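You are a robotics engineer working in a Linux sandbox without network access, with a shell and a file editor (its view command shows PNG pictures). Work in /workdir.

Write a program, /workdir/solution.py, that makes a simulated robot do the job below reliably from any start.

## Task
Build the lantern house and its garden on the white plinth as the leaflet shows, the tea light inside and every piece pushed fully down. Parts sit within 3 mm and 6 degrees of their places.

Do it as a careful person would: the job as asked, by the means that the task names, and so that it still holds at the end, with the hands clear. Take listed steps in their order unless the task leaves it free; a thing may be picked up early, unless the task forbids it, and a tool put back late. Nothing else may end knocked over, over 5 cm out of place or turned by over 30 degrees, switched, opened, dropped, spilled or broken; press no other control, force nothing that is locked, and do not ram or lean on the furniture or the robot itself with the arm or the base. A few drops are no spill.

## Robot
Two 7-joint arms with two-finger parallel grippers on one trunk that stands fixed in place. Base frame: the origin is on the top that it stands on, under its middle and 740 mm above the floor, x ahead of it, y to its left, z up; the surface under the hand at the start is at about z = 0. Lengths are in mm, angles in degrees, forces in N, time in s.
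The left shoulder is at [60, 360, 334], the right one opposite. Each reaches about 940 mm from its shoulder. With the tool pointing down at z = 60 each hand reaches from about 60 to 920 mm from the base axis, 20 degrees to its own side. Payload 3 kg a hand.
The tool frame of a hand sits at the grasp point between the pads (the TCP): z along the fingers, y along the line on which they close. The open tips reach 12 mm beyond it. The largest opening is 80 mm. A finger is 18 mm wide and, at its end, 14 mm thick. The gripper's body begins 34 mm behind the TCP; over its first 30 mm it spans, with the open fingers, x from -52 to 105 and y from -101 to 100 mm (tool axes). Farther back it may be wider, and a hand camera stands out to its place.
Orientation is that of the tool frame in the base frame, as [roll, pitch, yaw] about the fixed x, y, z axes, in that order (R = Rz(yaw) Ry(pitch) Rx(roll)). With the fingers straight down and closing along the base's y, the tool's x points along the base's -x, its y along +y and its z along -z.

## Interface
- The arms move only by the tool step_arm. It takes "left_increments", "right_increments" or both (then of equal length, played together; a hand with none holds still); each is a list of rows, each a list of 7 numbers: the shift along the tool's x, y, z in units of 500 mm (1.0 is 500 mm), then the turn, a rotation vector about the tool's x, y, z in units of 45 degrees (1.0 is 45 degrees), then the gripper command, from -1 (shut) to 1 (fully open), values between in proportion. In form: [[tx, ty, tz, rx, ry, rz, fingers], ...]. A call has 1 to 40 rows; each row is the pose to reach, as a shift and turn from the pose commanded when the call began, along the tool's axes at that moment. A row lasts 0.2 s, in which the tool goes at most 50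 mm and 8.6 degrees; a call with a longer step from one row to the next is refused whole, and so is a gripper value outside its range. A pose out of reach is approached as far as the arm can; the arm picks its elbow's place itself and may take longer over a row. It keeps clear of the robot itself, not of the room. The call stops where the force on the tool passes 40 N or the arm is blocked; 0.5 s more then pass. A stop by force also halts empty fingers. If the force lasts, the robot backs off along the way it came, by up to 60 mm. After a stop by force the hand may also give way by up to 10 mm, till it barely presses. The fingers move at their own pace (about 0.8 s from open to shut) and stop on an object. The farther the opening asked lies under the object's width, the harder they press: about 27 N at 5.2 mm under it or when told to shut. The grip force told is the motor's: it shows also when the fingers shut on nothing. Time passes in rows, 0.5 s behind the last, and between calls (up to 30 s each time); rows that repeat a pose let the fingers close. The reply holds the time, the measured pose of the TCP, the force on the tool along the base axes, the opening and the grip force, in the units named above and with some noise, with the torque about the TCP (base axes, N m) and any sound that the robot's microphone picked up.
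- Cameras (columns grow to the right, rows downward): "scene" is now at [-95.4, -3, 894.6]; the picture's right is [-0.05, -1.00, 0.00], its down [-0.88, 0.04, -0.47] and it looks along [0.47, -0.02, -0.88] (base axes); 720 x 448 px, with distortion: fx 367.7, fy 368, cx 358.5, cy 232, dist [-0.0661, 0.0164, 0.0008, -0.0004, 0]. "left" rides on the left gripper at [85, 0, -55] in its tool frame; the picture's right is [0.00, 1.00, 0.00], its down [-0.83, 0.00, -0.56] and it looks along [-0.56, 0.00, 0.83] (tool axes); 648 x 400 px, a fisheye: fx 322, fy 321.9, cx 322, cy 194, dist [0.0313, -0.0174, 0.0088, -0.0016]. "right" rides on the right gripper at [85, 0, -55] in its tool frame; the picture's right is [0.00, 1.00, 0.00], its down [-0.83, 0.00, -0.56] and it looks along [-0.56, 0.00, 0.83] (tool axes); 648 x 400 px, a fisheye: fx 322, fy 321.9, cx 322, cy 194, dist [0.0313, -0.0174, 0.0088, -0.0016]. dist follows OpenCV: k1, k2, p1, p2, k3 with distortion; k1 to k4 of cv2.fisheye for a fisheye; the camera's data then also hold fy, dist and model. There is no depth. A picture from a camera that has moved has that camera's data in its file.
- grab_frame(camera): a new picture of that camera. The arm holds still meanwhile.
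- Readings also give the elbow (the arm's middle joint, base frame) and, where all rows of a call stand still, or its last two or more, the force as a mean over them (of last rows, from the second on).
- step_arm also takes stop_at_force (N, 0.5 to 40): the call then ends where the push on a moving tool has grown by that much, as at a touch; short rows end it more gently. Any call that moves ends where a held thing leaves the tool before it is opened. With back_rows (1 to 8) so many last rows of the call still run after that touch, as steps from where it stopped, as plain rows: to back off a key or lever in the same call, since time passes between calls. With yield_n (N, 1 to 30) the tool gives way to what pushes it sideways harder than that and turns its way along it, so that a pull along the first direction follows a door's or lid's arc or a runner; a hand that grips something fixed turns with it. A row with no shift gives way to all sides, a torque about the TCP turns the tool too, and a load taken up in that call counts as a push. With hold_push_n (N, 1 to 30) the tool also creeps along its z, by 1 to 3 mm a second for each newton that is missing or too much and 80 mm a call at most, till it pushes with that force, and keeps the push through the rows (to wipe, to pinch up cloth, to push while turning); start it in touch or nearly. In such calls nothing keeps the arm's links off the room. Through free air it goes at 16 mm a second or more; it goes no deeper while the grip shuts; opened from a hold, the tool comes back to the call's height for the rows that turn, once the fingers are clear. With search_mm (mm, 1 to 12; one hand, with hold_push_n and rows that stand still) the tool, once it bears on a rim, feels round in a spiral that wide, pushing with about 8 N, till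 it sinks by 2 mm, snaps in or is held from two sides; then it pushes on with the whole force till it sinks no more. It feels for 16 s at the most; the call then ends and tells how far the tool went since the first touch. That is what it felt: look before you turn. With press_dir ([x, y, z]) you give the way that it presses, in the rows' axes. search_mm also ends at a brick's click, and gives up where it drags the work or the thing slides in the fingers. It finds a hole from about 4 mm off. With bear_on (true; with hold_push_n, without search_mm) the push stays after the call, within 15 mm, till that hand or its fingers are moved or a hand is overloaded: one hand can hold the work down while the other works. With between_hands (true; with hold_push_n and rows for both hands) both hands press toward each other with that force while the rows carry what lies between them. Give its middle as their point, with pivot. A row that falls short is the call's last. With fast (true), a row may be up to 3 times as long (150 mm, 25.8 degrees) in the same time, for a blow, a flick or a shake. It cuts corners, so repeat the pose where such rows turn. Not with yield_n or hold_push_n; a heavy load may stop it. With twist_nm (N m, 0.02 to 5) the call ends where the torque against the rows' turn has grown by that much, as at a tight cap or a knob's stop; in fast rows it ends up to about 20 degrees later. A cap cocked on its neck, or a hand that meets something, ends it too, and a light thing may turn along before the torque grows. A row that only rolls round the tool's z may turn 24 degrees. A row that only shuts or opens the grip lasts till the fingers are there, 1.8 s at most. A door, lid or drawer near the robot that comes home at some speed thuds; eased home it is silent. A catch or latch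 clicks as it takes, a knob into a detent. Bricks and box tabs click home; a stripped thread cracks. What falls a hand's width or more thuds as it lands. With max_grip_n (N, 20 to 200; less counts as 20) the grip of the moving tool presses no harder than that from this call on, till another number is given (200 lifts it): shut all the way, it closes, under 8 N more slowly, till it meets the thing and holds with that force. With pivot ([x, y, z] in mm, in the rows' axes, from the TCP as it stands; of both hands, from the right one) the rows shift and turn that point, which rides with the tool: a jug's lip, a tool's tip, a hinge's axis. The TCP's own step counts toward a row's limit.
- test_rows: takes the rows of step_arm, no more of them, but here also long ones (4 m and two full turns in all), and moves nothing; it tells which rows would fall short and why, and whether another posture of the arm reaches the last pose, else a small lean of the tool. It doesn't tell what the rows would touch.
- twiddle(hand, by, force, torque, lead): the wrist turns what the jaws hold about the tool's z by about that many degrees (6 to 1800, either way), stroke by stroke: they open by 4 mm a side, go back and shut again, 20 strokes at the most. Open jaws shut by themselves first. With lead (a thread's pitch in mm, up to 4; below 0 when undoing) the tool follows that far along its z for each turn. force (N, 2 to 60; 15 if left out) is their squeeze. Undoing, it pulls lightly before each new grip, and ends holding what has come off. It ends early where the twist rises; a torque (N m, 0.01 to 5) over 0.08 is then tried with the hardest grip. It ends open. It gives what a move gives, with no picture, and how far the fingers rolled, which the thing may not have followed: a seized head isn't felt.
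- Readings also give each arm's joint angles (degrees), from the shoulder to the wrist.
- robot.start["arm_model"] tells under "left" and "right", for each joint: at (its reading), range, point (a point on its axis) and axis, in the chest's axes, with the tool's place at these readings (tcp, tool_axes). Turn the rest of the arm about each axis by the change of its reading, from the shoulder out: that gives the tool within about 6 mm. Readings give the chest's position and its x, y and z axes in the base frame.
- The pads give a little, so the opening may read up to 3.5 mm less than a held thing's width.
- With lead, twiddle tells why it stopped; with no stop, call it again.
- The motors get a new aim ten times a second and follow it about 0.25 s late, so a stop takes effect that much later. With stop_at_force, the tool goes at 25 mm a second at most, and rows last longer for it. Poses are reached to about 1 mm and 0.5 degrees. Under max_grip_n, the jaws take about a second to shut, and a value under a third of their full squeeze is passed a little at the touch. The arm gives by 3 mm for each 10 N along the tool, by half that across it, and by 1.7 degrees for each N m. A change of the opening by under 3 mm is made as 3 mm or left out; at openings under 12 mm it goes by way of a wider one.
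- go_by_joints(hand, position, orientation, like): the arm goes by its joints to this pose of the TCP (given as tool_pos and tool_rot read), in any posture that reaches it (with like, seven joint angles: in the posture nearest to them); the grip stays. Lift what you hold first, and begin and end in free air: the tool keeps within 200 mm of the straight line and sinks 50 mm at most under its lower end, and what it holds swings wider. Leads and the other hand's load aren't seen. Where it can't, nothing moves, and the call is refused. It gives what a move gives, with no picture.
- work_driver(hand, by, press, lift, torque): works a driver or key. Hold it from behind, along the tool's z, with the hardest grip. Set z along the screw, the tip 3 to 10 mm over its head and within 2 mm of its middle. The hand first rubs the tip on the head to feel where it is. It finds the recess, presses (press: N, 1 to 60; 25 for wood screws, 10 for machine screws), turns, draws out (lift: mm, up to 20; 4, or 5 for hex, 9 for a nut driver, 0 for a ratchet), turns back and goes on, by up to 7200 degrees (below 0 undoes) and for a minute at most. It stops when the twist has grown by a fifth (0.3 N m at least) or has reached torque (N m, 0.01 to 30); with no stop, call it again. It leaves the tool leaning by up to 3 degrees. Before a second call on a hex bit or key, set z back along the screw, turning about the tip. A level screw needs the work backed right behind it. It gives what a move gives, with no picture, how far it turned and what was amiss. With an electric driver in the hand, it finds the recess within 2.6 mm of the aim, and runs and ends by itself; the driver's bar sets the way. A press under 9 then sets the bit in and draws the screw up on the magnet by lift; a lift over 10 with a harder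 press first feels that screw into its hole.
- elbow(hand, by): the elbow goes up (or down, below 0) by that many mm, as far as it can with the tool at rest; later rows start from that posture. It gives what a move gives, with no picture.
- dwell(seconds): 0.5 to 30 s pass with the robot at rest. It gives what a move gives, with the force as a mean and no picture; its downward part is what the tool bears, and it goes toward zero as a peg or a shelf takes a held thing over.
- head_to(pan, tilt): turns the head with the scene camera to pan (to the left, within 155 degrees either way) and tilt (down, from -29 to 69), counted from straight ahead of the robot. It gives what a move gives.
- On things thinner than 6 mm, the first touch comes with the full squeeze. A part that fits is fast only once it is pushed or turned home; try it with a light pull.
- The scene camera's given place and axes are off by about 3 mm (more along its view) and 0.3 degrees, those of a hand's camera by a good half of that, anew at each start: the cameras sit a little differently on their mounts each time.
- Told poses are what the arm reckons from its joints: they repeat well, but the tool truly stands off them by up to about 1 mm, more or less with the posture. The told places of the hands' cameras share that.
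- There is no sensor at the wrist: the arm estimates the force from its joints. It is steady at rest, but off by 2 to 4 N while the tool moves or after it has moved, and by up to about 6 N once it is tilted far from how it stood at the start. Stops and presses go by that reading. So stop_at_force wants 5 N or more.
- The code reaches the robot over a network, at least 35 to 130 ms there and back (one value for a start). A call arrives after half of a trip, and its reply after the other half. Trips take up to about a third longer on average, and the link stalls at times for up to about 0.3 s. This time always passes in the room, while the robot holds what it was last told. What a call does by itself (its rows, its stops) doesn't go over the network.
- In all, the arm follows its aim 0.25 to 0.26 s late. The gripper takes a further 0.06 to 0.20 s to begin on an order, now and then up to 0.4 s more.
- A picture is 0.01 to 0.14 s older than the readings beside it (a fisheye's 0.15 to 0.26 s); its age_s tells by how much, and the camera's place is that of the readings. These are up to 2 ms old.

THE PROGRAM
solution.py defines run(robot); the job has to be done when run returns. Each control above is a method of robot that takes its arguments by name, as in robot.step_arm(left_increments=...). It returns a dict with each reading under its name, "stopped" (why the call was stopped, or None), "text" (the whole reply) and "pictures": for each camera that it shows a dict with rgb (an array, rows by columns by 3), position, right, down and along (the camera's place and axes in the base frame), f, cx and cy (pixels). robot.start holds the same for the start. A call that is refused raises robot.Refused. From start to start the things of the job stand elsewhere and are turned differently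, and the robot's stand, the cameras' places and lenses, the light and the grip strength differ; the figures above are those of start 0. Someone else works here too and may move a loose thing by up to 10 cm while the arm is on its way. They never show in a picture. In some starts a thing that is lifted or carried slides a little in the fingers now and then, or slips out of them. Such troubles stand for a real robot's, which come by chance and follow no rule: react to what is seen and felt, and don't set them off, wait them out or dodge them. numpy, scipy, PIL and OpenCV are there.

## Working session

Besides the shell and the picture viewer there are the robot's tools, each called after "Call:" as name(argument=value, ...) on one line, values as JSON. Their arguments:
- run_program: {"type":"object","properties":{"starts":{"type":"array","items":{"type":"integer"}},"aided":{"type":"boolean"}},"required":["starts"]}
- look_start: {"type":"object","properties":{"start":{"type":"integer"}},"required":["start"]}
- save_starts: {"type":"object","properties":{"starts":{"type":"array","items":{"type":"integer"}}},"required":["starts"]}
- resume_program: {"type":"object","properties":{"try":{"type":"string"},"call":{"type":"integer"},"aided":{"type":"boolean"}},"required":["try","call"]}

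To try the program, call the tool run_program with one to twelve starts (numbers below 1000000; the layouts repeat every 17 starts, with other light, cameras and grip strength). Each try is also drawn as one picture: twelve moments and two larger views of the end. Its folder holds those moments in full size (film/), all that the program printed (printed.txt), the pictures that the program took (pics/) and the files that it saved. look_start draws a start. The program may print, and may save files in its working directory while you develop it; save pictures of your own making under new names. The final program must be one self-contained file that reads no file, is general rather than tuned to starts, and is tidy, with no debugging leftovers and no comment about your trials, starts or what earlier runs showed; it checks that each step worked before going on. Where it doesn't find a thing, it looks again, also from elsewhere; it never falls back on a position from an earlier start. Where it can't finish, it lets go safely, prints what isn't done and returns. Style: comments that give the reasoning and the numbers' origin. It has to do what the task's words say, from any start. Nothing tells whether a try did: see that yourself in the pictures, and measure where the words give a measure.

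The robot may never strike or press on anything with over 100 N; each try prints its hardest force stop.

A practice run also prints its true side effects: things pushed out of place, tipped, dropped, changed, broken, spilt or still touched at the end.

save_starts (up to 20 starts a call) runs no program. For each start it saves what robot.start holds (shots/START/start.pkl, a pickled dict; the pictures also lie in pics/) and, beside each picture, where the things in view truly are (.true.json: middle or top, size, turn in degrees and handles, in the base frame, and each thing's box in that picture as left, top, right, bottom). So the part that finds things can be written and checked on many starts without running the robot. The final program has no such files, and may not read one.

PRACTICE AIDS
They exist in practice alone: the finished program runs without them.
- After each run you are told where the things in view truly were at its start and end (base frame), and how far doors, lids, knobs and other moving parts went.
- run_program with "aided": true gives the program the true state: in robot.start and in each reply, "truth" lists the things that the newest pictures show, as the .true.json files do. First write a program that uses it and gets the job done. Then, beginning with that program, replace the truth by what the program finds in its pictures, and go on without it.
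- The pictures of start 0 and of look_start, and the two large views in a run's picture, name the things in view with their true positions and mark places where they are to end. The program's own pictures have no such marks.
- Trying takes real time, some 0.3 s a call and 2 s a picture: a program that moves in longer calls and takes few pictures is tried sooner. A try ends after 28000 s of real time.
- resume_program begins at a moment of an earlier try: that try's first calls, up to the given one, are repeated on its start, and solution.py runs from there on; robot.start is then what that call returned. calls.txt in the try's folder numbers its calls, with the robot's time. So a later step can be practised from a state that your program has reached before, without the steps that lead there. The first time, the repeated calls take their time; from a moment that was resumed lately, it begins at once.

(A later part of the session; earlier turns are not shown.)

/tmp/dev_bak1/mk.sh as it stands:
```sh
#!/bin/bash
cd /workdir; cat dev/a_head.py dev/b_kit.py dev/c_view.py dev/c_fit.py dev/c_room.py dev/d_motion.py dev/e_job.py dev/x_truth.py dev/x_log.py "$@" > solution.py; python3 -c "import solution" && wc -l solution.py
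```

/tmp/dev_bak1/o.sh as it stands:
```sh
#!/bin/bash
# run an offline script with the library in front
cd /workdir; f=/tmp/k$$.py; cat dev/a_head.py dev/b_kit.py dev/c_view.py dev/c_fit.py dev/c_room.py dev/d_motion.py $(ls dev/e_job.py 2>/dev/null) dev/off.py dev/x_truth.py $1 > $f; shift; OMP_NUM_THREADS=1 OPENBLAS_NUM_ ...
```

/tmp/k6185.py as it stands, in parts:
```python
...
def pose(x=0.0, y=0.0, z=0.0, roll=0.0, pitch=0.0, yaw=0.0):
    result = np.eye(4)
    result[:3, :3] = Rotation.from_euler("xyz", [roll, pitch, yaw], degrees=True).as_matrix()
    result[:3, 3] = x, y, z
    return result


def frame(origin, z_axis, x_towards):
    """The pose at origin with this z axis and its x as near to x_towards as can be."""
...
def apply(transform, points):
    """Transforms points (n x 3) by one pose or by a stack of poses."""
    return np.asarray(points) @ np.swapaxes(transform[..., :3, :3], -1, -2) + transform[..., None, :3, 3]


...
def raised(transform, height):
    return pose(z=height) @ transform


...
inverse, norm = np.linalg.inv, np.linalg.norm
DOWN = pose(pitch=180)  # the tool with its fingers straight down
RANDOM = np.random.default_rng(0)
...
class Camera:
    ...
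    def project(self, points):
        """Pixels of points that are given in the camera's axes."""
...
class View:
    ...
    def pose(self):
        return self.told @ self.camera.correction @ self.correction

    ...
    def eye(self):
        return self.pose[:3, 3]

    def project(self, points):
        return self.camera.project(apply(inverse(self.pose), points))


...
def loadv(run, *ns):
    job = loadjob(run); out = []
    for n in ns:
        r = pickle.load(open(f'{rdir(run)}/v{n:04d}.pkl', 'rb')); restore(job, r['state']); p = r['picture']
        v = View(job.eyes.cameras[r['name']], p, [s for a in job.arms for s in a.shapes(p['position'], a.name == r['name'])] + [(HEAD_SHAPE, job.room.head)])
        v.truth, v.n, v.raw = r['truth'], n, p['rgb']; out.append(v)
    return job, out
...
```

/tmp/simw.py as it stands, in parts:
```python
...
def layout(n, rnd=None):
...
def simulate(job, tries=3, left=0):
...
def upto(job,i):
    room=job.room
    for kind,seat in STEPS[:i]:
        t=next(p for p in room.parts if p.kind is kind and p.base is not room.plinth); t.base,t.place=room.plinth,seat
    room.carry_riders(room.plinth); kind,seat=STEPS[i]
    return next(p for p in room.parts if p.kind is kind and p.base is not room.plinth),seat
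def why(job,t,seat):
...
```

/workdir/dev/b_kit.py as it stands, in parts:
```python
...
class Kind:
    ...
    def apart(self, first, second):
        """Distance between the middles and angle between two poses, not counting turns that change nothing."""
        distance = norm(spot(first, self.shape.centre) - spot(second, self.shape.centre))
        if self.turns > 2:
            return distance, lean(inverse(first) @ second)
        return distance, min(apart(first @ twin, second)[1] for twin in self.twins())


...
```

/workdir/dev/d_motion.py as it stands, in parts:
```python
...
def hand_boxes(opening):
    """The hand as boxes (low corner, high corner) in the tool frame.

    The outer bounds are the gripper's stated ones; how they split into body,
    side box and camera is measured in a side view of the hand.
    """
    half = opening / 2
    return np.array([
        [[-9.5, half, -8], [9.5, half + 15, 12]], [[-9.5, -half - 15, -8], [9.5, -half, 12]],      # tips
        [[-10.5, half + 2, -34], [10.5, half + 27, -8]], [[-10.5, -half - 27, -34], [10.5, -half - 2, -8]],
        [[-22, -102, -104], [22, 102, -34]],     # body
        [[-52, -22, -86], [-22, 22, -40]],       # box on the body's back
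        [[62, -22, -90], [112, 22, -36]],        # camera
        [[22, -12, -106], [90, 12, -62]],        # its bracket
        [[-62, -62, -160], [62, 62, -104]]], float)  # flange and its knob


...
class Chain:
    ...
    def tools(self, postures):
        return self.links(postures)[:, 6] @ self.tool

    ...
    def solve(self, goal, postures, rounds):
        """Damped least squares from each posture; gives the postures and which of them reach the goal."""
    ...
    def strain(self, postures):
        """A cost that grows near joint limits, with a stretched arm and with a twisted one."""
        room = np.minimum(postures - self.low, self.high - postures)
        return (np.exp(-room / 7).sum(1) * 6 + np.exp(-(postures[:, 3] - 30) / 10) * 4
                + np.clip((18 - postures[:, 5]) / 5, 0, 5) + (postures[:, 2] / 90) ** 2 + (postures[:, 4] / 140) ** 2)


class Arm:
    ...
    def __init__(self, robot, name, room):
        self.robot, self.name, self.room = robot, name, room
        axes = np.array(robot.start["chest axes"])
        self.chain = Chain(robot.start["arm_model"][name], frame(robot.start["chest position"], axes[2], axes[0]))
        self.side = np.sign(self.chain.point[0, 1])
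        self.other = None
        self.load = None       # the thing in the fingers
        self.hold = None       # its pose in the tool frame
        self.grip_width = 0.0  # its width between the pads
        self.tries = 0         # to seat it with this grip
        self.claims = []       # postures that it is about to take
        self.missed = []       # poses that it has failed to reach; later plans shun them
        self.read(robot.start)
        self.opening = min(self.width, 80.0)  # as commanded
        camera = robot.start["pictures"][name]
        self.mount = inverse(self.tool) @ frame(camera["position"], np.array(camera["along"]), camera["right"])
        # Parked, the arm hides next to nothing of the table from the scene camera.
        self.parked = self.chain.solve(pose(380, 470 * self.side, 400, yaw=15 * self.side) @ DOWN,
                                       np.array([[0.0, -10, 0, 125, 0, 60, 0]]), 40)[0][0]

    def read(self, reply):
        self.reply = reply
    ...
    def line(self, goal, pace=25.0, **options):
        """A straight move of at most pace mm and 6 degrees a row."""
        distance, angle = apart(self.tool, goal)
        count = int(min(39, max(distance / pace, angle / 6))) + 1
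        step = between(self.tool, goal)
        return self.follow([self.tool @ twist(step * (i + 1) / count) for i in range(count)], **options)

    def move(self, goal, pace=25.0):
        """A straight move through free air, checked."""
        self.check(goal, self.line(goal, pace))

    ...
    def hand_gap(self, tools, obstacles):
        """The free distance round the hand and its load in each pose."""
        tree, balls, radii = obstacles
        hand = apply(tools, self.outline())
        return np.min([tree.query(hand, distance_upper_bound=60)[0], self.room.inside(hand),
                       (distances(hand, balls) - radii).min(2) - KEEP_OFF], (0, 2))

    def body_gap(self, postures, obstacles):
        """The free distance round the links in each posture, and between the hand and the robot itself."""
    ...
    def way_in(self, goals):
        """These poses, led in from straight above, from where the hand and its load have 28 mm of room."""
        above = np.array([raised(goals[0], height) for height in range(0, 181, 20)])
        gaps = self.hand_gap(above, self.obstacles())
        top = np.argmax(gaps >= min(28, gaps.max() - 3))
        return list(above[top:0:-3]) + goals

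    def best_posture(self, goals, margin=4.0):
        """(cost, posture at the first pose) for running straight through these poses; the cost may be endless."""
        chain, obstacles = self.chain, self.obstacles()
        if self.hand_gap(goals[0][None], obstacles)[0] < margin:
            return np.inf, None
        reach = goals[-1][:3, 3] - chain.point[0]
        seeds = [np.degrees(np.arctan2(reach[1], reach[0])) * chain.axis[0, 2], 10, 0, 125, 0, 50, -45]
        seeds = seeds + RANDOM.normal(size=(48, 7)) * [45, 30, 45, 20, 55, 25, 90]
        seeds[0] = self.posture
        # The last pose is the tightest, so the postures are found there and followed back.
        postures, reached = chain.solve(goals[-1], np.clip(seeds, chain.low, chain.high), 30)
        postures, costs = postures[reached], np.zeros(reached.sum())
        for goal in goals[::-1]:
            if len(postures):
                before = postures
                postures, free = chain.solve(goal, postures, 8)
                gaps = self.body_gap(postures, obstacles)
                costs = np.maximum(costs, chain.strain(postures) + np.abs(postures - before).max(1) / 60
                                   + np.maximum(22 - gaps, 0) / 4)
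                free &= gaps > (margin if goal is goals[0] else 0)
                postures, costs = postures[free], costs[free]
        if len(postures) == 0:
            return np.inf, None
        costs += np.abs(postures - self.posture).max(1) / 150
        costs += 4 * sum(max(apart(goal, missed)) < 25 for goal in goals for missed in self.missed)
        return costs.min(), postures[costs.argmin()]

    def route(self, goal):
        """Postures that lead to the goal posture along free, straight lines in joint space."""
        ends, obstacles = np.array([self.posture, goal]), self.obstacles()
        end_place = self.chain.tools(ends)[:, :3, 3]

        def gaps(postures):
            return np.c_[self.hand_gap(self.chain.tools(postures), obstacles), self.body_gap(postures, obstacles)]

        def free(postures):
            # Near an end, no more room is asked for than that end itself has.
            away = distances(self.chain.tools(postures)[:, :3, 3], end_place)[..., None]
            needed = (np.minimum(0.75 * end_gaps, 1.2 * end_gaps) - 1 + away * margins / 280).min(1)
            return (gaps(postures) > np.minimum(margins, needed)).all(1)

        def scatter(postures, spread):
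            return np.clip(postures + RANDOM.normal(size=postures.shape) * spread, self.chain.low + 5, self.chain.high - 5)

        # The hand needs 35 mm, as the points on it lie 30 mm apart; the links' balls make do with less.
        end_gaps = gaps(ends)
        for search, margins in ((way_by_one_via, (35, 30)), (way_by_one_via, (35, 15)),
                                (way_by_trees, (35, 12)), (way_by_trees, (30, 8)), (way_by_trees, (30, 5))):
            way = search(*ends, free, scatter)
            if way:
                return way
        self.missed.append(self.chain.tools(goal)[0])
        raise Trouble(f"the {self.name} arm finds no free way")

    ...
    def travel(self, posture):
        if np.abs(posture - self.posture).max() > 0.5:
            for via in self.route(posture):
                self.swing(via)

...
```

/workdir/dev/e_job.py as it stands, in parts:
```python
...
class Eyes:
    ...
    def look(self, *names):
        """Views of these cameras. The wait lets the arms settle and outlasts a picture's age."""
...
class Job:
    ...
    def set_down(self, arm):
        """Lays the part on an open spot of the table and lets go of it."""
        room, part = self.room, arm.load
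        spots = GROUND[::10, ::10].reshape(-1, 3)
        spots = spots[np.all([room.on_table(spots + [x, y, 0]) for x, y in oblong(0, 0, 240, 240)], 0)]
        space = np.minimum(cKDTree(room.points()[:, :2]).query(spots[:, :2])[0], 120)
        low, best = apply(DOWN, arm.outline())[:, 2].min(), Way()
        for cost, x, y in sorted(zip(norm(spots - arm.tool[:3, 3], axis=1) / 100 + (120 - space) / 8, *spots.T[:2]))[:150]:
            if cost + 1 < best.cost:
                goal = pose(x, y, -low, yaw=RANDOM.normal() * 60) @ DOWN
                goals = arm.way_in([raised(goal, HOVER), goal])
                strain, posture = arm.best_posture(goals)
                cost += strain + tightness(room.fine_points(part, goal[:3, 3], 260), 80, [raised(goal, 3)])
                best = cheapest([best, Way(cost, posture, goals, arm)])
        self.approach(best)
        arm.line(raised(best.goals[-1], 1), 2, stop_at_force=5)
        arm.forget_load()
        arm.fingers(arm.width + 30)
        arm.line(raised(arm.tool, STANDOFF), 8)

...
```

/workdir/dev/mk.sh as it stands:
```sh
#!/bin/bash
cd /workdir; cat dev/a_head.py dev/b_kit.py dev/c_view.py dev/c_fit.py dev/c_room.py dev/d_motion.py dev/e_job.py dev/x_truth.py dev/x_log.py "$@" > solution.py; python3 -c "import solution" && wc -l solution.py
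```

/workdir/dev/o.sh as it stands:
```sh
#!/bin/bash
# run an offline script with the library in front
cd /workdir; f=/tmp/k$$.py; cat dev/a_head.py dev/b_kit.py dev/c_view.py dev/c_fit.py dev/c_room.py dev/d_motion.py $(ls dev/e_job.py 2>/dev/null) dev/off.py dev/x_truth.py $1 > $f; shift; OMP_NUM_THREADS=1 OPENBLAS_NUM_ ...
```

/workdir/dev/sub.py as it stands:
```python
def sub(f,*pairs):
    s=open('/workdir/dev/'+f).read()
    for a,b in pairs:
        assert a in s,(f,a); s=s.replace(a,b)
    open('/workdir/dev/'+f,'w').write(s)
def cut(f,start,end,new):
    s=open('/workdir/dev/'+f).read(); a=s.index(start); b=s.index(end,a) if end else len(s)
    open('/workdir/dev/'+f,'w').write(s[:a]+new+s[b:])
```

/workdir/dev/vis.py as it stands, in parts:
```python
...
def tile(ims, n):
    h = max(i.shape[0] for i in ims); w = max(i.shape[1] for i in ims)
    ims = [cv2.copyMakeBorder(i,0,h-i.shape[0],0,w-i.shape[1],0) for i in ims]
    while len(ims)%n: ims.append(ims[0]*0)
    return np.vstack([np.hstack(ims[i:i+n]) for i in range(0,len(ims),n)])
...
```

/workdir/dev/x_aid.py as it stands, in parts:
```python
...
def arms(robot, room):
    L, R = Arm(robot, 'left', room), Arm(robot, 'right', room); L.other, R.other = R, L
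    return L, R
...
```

```bash
cd /workdir; grep -n "^def " dev/off.py; sed -n '/^def loadv/,/^def /p' dev/off.py | head -20; grep -n "hold " runs/024_start19/log.txt | cut -c1-60 | head -20
```

```text
8:def setup(n):
12:def getview(f, arms, cams):
16:def overlay(v, room, things=None, scale=1, box=None):
28:def terr(t, truth):
35:def vs(v): return f'[s{v.seen:.2f} c{v.colour:.2f} g{v.gain:.2f} e{v.edges:.2f}]'
36:def calib(n):
50:def closeup(v, room, t, size=320):
61:def restore(job, s):
72:def rdir(run): return run if '/' in run else glob.glob(f'/workdir/runs/{run}')[0]
73:def loadjob(run):
76:def loadv(run, *ns):
83:def loads(run, n):
85:def part(job, kind, i=0): return [t for t in job.room.parts if t.kind is kind][i]
86:def truepose(t, truth):
90:def samples(name, runs, whats=('locate', 'hold', 'confirm'), per=8):
109:def fit_shape(make, p, data, rounds=(3, 2, 1.5, 1.5)):
134:def show(data, size=400, n=4, file='/tmp/a.png'):
def loadv(run, *ns):
    job = loadjob(run); out = []
    for n in ns:
        r = pickle.load(open(f'{rdir(run)}/v{n:04d}.pkl', 'rb')); restore(job, r['state']); p = r['picture']
        v = View(job.eyes.cameras[r['name']], p, [s for a in job.arms for s in a.shapes(p['position'], a.name == r['name'])] + [(HEAD_SHAPE, job.room.head)])
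        v.truth, v.n, v.raw = r['truth'], n, p['rgb']; out.append(v)
    return job, out
def loads(run, n):
23:  hold tea light [84, 85] [s0.78 c0.91 g0.24 e0.60] [-0.1
35:  hold door gable [120, 121] [s0.87 c0.89 g0.84 e0.86] [ 
51:  hold window gable [159, 160] [s0.87 c0.82 g0.71 e0.81] 
63:  hold side wall [196, 197] [s0.79 c0.86 g0.78 e0.90] [ 0
76:  hold side wall [232, 233] [s0.79 c0.87 g0.69 e0.89] [ 0
90:  hold roof [272, 273] [s0.80 c0.96 g0.57 e0.67] [-0.7  0
103:  hold chimney [311, 312] [s0.83 c0.85 g0.57 e0.85] [-0.
115:  hold dark fir half [346, 347] [s0.67 c0.89 g0.81 e0.91
127:  hold dark fir half [381, 382] [s0.65 c0.85 g0.66 e0.90
139:  hold pale fir half [418, 419] [s0.97 c0.89 g0.81 e0.75
151:  hold pale fir half [453, 454] [s0.93 c0.84 g0.75 e0.83
182:  hold picket fence [521, 522] [s0.99 c0.85 g0.47 e0.81]
198:  hold picket fence [562, 563] [s0.99 c0.89 g0.58 e0.83]
211:  hold snowman [605, 606] [s0.84 c0.89 g0.49 e0.69] [-0.
```

```bash
cd /workdir; cat > /tmp/x.py <<'E'

def experiment(robot):
    job = Job(robot); L, R = job.arms; room = job.room
    for a in job.arms: a.move(raised(a.tool, max(0, 370 - a.tool[2, 3])))
    for a in job.arms: a.travel(a.parked)
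    room.floor = 130; room.wall = 640
    L.travel(L.best_posture([pose(380, 200, 260, yaw=-90) @ DOWN])[1])
    R.travel(R.best_posture([frame([380, -200, 390], np.array([0, 1, 0]), [-1, 0, 0]) @ inverse(R.mount)])[1])
    for yaw in (-90, -45, 0, 45, 90):
        L.move(pose(380, 200, 260, yaw=yaw) @ DOWN)
        job.eyes.look('right'); print(robot.n)
E
dev/mk.sh /tmp/x.py
```

```text
2246 solution.py
```

Call:
run_program(starts=[0], aided=true)

```text
start 0: the program ran to its end; ended at 29 s after 21 calls; force stops 0; side effects: none; picture: runs/030_start0/film.png
truly, at the start (base frame, mm): house plinth middle [409.0, 40.0, 11.0], turned -89.0 degrees; battery tea light middle [175.0, 249.0, 19.0], turned 171.0 degrees; door gable middle [440.0, 295.0, 62.0], turned -90.0 degrees; window gable middle [505.0, 295.0, 62.0], turned -90.0 degrees; side wall middle [310.0, 295.0, 36.0], turned -90.0 degrees; dark fir half middle [375.0, 425.0, 47.0], turned -90.0 degrees; pale fir half middle [440.0, -335.0, 48.0], turned -90.0 degrees; picket fence middle [310.0, -335.0, 28.0], turned -90.0 degrees; side wall middle [375.0, 295.0, 36.0], turned -90.0 degrees; dark fir half middle [440.0, 425.0, 47.0], turned -90.0 degrees; pale fir half middle [500.0, -335.0, 48.0], turned -90.0 degrees; picket fence middle [370.0, -335.0, 28.0], turned -90.0 degrees; house roof middle [429.0, -200.0, 41.0], turned 50.0 degrees; brick chimney middle [314.0, -252.0, 30.0], turned -168.0 degrees; wooden snowman middle [317.0, -137.0, 42.0], turned 46.0 degrees; house leaflet middle [630.0, 45.0, 133.0], turned -90.0 degrees
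truly, at the end (base frame, mm): house plinth middle [409.0, 40.0, 11.0], turned -89.0 degrees; battery tea light middle [175.0, 249.0, 19.0], turned 171.0 degrees; door gable middle [440.0, 295.0, 62.0], turned -90.0 degrees; window gable middle [505.0, 295.0, 62.0], turned -90.0 degrees; side wall middle [310.0, 295.0, 36.0], turned -90.0 degrees; dark fir half middle [375.0, 425.0, 47.0], turned -90.0 degrees; pale fir half middle [440.0, -335.0, 48.0], turned -90.0 degrees; picket fence middle [310.0, -335.0, 28.0], turned -90.0 degrees; side wall middle [375.0, 295.0, 36.0], turned -90.0 degrees; dark fir half middle [440.0, 425.0, 47.0], turned -90.0 degrees; pale fir half middle [500.0, -335.0, 48.0], turned -90.0 degrees; picket fence middle [370.0, -335.0, 28.0], turned -90.0 degrees; house roof middle [429.0, -200.0, 41.0], turned 50.0 degrees; brick chimney middle [314.0, -252.0, 30.0], turned -168.0 degrees; wooden snowman middle [317.0, -137.0, 42.0], turned 46.0 degrees; parts board middle [380.0, 350.0, 10.0], turned -90.0 degrees
21
```

```bash
cd /workdir; cat runs/030_start0/log.txt; cat > /tmp/t.py <<'E'
ims=[]
for n in (9,12,15,21):
    job,(v,)=loadv('030_start0',n); L=job.arms[0]
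    # rectify on the vertical plane through the tool axis, facing the camera; 1.4 px/mm
    S=1.3; u,w=np.meshgrid(np.arange(-130,130,1/S),np.arange(260,-20,-1/S))
    P=L.tool[:3,3]+np.stack([u,0*u,w],-1); px=v.project(P).astype(np.float32)
    im=cv2.remap(v.raw,px[...,0],px[...,1],cv2.INTER_CUBIC).copy()
    for lo,hi in hand_boxes(L.width)[4:]:
        c=apply(L.tool,np.array(list(itertools.product(*zip(lo,hi))))); d=c-v.eye; c=v.eye+d*((L.tool[1,3]-v.eye[1])/d[:,1:2])-L.tool[:3,3]
        cv2.polylines(im,[cv2.convexHull(np.int32(np.c_[c[:,0]+130,260-c[:,2]]*S))],True,(255,0,0),1)
    for x in range(-120,121,20): cv2.line(im,(int((x+130)*S),0),(int((x+130)*S),8),(0,0,255),1)
    ims.append(im)
cv2.imwrite('/tmp/a.png',np.hstack(ims)[...,::-1])
E
dev/o.sh /tmp/t.py
```

```text
9
12
15
18
21
```

View /tmp/a.png

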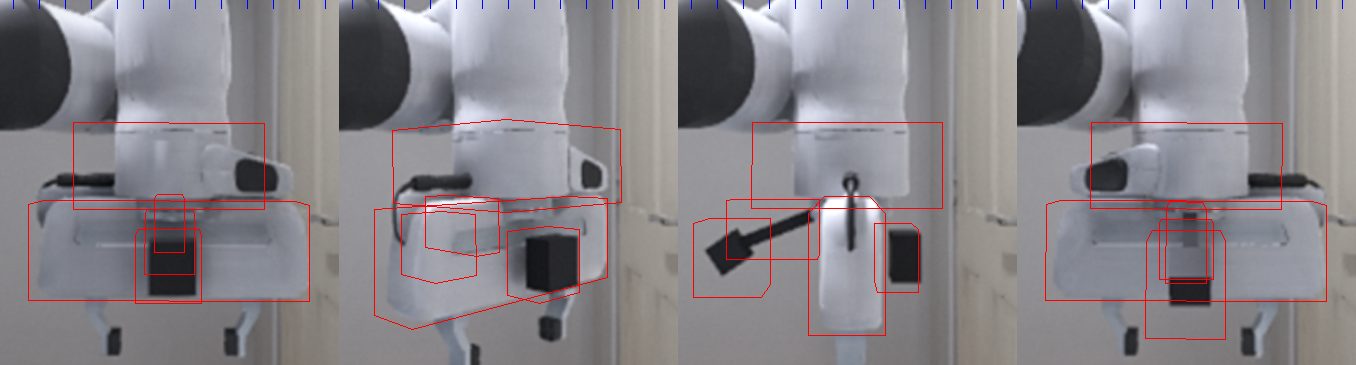

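```bash
cd /workdir; PYTHONPATH=dev python3 - <<'E'
from sub import *
sub('d_motion.py',("[[-22, -102, -104], [22, 102, -34]],     # body","[[-22, -102, -135], [22, 102, -34]],     # body, with the flange's knob and cable"),
("[[-62, -62, -160], [62, 62, -104]]], float)  # flange and its knob","[[-45, -45, -160], [45, 45, -106]]], float)  # flange"))
cut('d_motion.py',"    def best_posture","    def route(",'''    def best_posture(self, goals, margin=4.0):
        """(cost, posture at the first pose) for running straight through these poses; the cost may be endless."""
        chain, obstacles, best = self.chain, self.obstacles(), (np.inf, None)
        if self.hand_gap(goals[0][None], obstacles)[0] < margin:
            return best
        reach = goals[-1][:3, 3] - chain.point[0]
        usual = [np.degrees(np.arctan2(reach[1], reach[0])) * chain.axis[0, 2], 10, 0, 125, 0, 50, -45]
        for count, spread in ((48, 1), (96, 1.8)):
            seeds = usual + RANDOM.normal(size=(count, 7)) * spread * [45, 30, 45, 20, 55, 25, 90]
            # A posture that was hard to find for a plan has to be found again when the plan is carried out.
            seeds[:5] = self.posture, *self.found[np.argsort(np.abs(
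                (chain.tools(self.found) - goals[-1]) / [1, 1, 1, 200]).sum((1, 2)))[:4]]
            # The last pose is the tightest, so the postures are found there and followed back.
            postures, reached = chain.solve(goals[-1], np.clip(seeds, chain.low, chain.high), 30)
            best = min(best, self.follow_back(goals, postures[reached], obstacles, margin), key=lambda result: result[0])
            if best[0] < 8 or not reached.any():
                break
        if best[0] < np.inf and spread > 1:
            self.found = np.vstack([best[1], self.found[:200]])
        return best

    def follow_back(self, goals, postures, obstacles, margin):
        costs = np.zeros(len(postures))
        for goal in goals[::-1]:
            if len(postures):
                before = postures
                postures, free = self.chain.solve(goal, postures, 8)
                gaps = self.body_gap(postures, obstacles)
                costs = np.maximum(costs, self.chain.strain(postures) + np.abs(postures - before).max(1) / 60
                                   + np.maximum(22 - gaps, 0) / 4)
                free &= gaps > (margin if goal is goals[0] else 0)
                postures, costs = postures[free], costs[free]
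        if len(postures) == 0:
            return np.inf, None
        costs += np.abs(postures - self.posture).max(1) / 150
        costs += 4 * sum(max(apart(goal, missed)) < 25 for goal in goals for missed in self.missed)
        return costs.min(), postures[costs.argmin()]

''')
sub('d_motion.py',("""60, 0]]), 40)[0][0]
""","""60, 0]]), 40)[0][0]
        self.found = np.tile(self.parked, (4, 1))  # the latest postures that took a wide search
"""))
E
cat > /tmp/t2.py <<'E'
job=layout(13); t,seat=upto(job,9); why(job,t,seat); t0=time.time(); print(simulate(job,left=4),time.time()-t0)
job=layout(4); t,seat=upto(job,7); why(job,t,seat); t0=time.time(); print(simulate(job,left=4),time.time()-t0)
E
cat > /tmp/t.py <<'E'
job=layout(9); t0=time.time(); print(simulate(job),time.time()-t0)
E
cat /tmp/simw.py /tmp/t.py > /tmp/p1.py; cat /tmp/simw.py /tmp/t2.py > /tmp/p2.py; dev/o.sh /tmp/p1.py > /tmp/a.txt 2>&1 & dev/o.sh /tmp/p2.py 2>&1 | sed 's/np.float64//g' ; wait; cat /tmp/a.txt
```

```text
pale fir half [ 150.85 -164.4 ] -83
  w 32 x 0 sl 0 lean to -172 cam -173 t0.0 l cinf n102 gap24 up276 h11 | r cinf n96 gap36 up96 h30
  w 32 x 0 sl 15 lean to 7 cam -173 t0.7 l c2 n138 gap17 up96 h30 | r cinf n48 gap17 up96 h30
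  w 32 x 0 sl 15 lean to -173 cam -173 t0.0 l cinf n107 gap-14 up276 h1 | r c22 n135 gap6 up96 h31
paleR25 PASS_ON PASS_ON 9.484848022460938
dark fir half [144.22 -90.17] 179
  w 4 x 0 sl 0 lean to -53 cam 179 t0.0 l c6 n116 gap35 up82 h35 | r c16 n129 gap45 up82 h35
  w 4 x 0 sl 15 lean to 179 cam 179 t0.0 l cinf n80 gap-18 up82 h36 | r cinf n103 gap9 up82 h36
  w 4 x 0 sl 30 lean to 179 cam -1 t0.0 l cinf n139 gap-12 up42 h16 | r cinf n182 gap-1 up42 h16
  w 4 x 0 sl 30 lean to 179 cam 179 t0.0 l cinf n69 gap-50 up42 h16 | r cinf n172 gap-1 up42 h16
  w 4 x 0 sl 0 lean to -53 cam 179 t0.0 l c7 n93 gap35 up82 h35 | r cinf n116 gap52 up82 h35
  w 4 x 0 sl 15 lean to -1 cam 179 t0.0 l c2 n124 gap20 up82 h35 | r c5 n156 gap20 up82 h35
  w 4 x 0 sl 15 lean to 179 cam 179 t0.0 l cinf n84 gap-18 up82 h36 | r cinf n88 gap14 up82 h36
  w 4 x 0 sl 30 lean to 179 cam -1 t0.0 l cinf n132 gap-14 up222 h23 | r cinf n175 gap-1 up222 h23
  w 4 x 0 sl 30 lean to 179 cam 179 t0.0 l cinf n79 gap-50 up222 h23 | r cinf n163 gap-1 up222 h23
  w 4 x 0 sl 30 lean to 179 cam 179 t0.0 l cinf n67 gap-50 up222 h23 | r cinf n176 gap-1 up222 h23
  w 4 x 0 sl 30 lean to 179 cam -1 t0.0 l cinf n118 gap-14 up222 h23 | r cinf n167 gap-1 up222 h23
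  w 4 x 0 sl 0 lean to -53 cam 179 t0.0 l c6 n100 gap35 up82 h35 | r cinf n135 gap52 up82 h35
  w 4 x 12 sl 0 lean to -53 cam 179 t0.0 l c4 n90 gap38 up82 h35 | r c18 n157 gap38 up82 h35
  w 4 x 12 sl 0 lean to -53 cam 179 t0.0 l cinf n96 gap23 up82 h36 | r c17 n151 gap51 up82 h36
  w 4 x 12 sl 30 lean to 179 cam -1 t1.8 l cinf n130 gap-23 up42 h16 | r cinf n182 gap-1 up42 h16
  w 4 x 12 sl 30 lean to 179 cam 179 t1.8 l cinf n66 gap-49 up42 h16 | r cinf n182 gap-1 up42 h16
darkR11 paleR16 29.91891098022461
~ ~ sideL14 ~ pickR14 ~ ~ pickR10 snowL19 PASS_ON ~ 142.3799910545349
```

```bash
cd /workdir; PYTHONPATH=dev python3 - <<'E'
from sub import *
sub('d_motion.py',("(chain.tools(self.found) - goals[-1])","(chain.tools(self.found) - goals[0])"),
("""        gaps = self.hand_gap(above, self.obstacles())
""","""        tree, balls, _ = self.obstacles()
        gaps = self.hand_gap(above, (tree, balls, 0))  # going up gains nothing on the other arm
"""))
sub('e_job.py',("""            if cost + 1 < best.cost:
                goal = pose(x, y, -low""","""            cost += abs(y) / 200  # best where both arms reach it
            if cost + 1 < best.cost:
                goal = pose(x, y, -low"""))
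E
cat > /tmp/t2.py <<'E'
job=layout(13); t,seat=upto(job,9); why(job,t,seat); t0=time.time(); print(simulate(job,left=4),time.time()-t0)
E
cat /tmp/simw.py /tmp/t2.py > /tmp/p2.py; dev/o.sh /tmp/p2.py; dev/mk.sh
```

```text
pale fir half [ 150.85 -164.4 ] -83
  w 32 x 0 sl 0 lean to -172 cam -173 t0.0 l c6 n125 gap24 up96 h5 | r cinf n90 gap36 up96 h30
  w 32 x 0 sl 15 lean to 7 cam -173 t0.7 l c2 n127 gap17 up96 h30 | r cinf n40 gap17 up96 h30
  w 32 x 0 sl 15 lean to -173 cam -173 t0.0 l cinf n86 gap-14 up96 h-16 | r c22 n114 gap6 up96 h31
paleR25 PASS_ON PASS_ON 9.656943321228027
2249 solution.py
```

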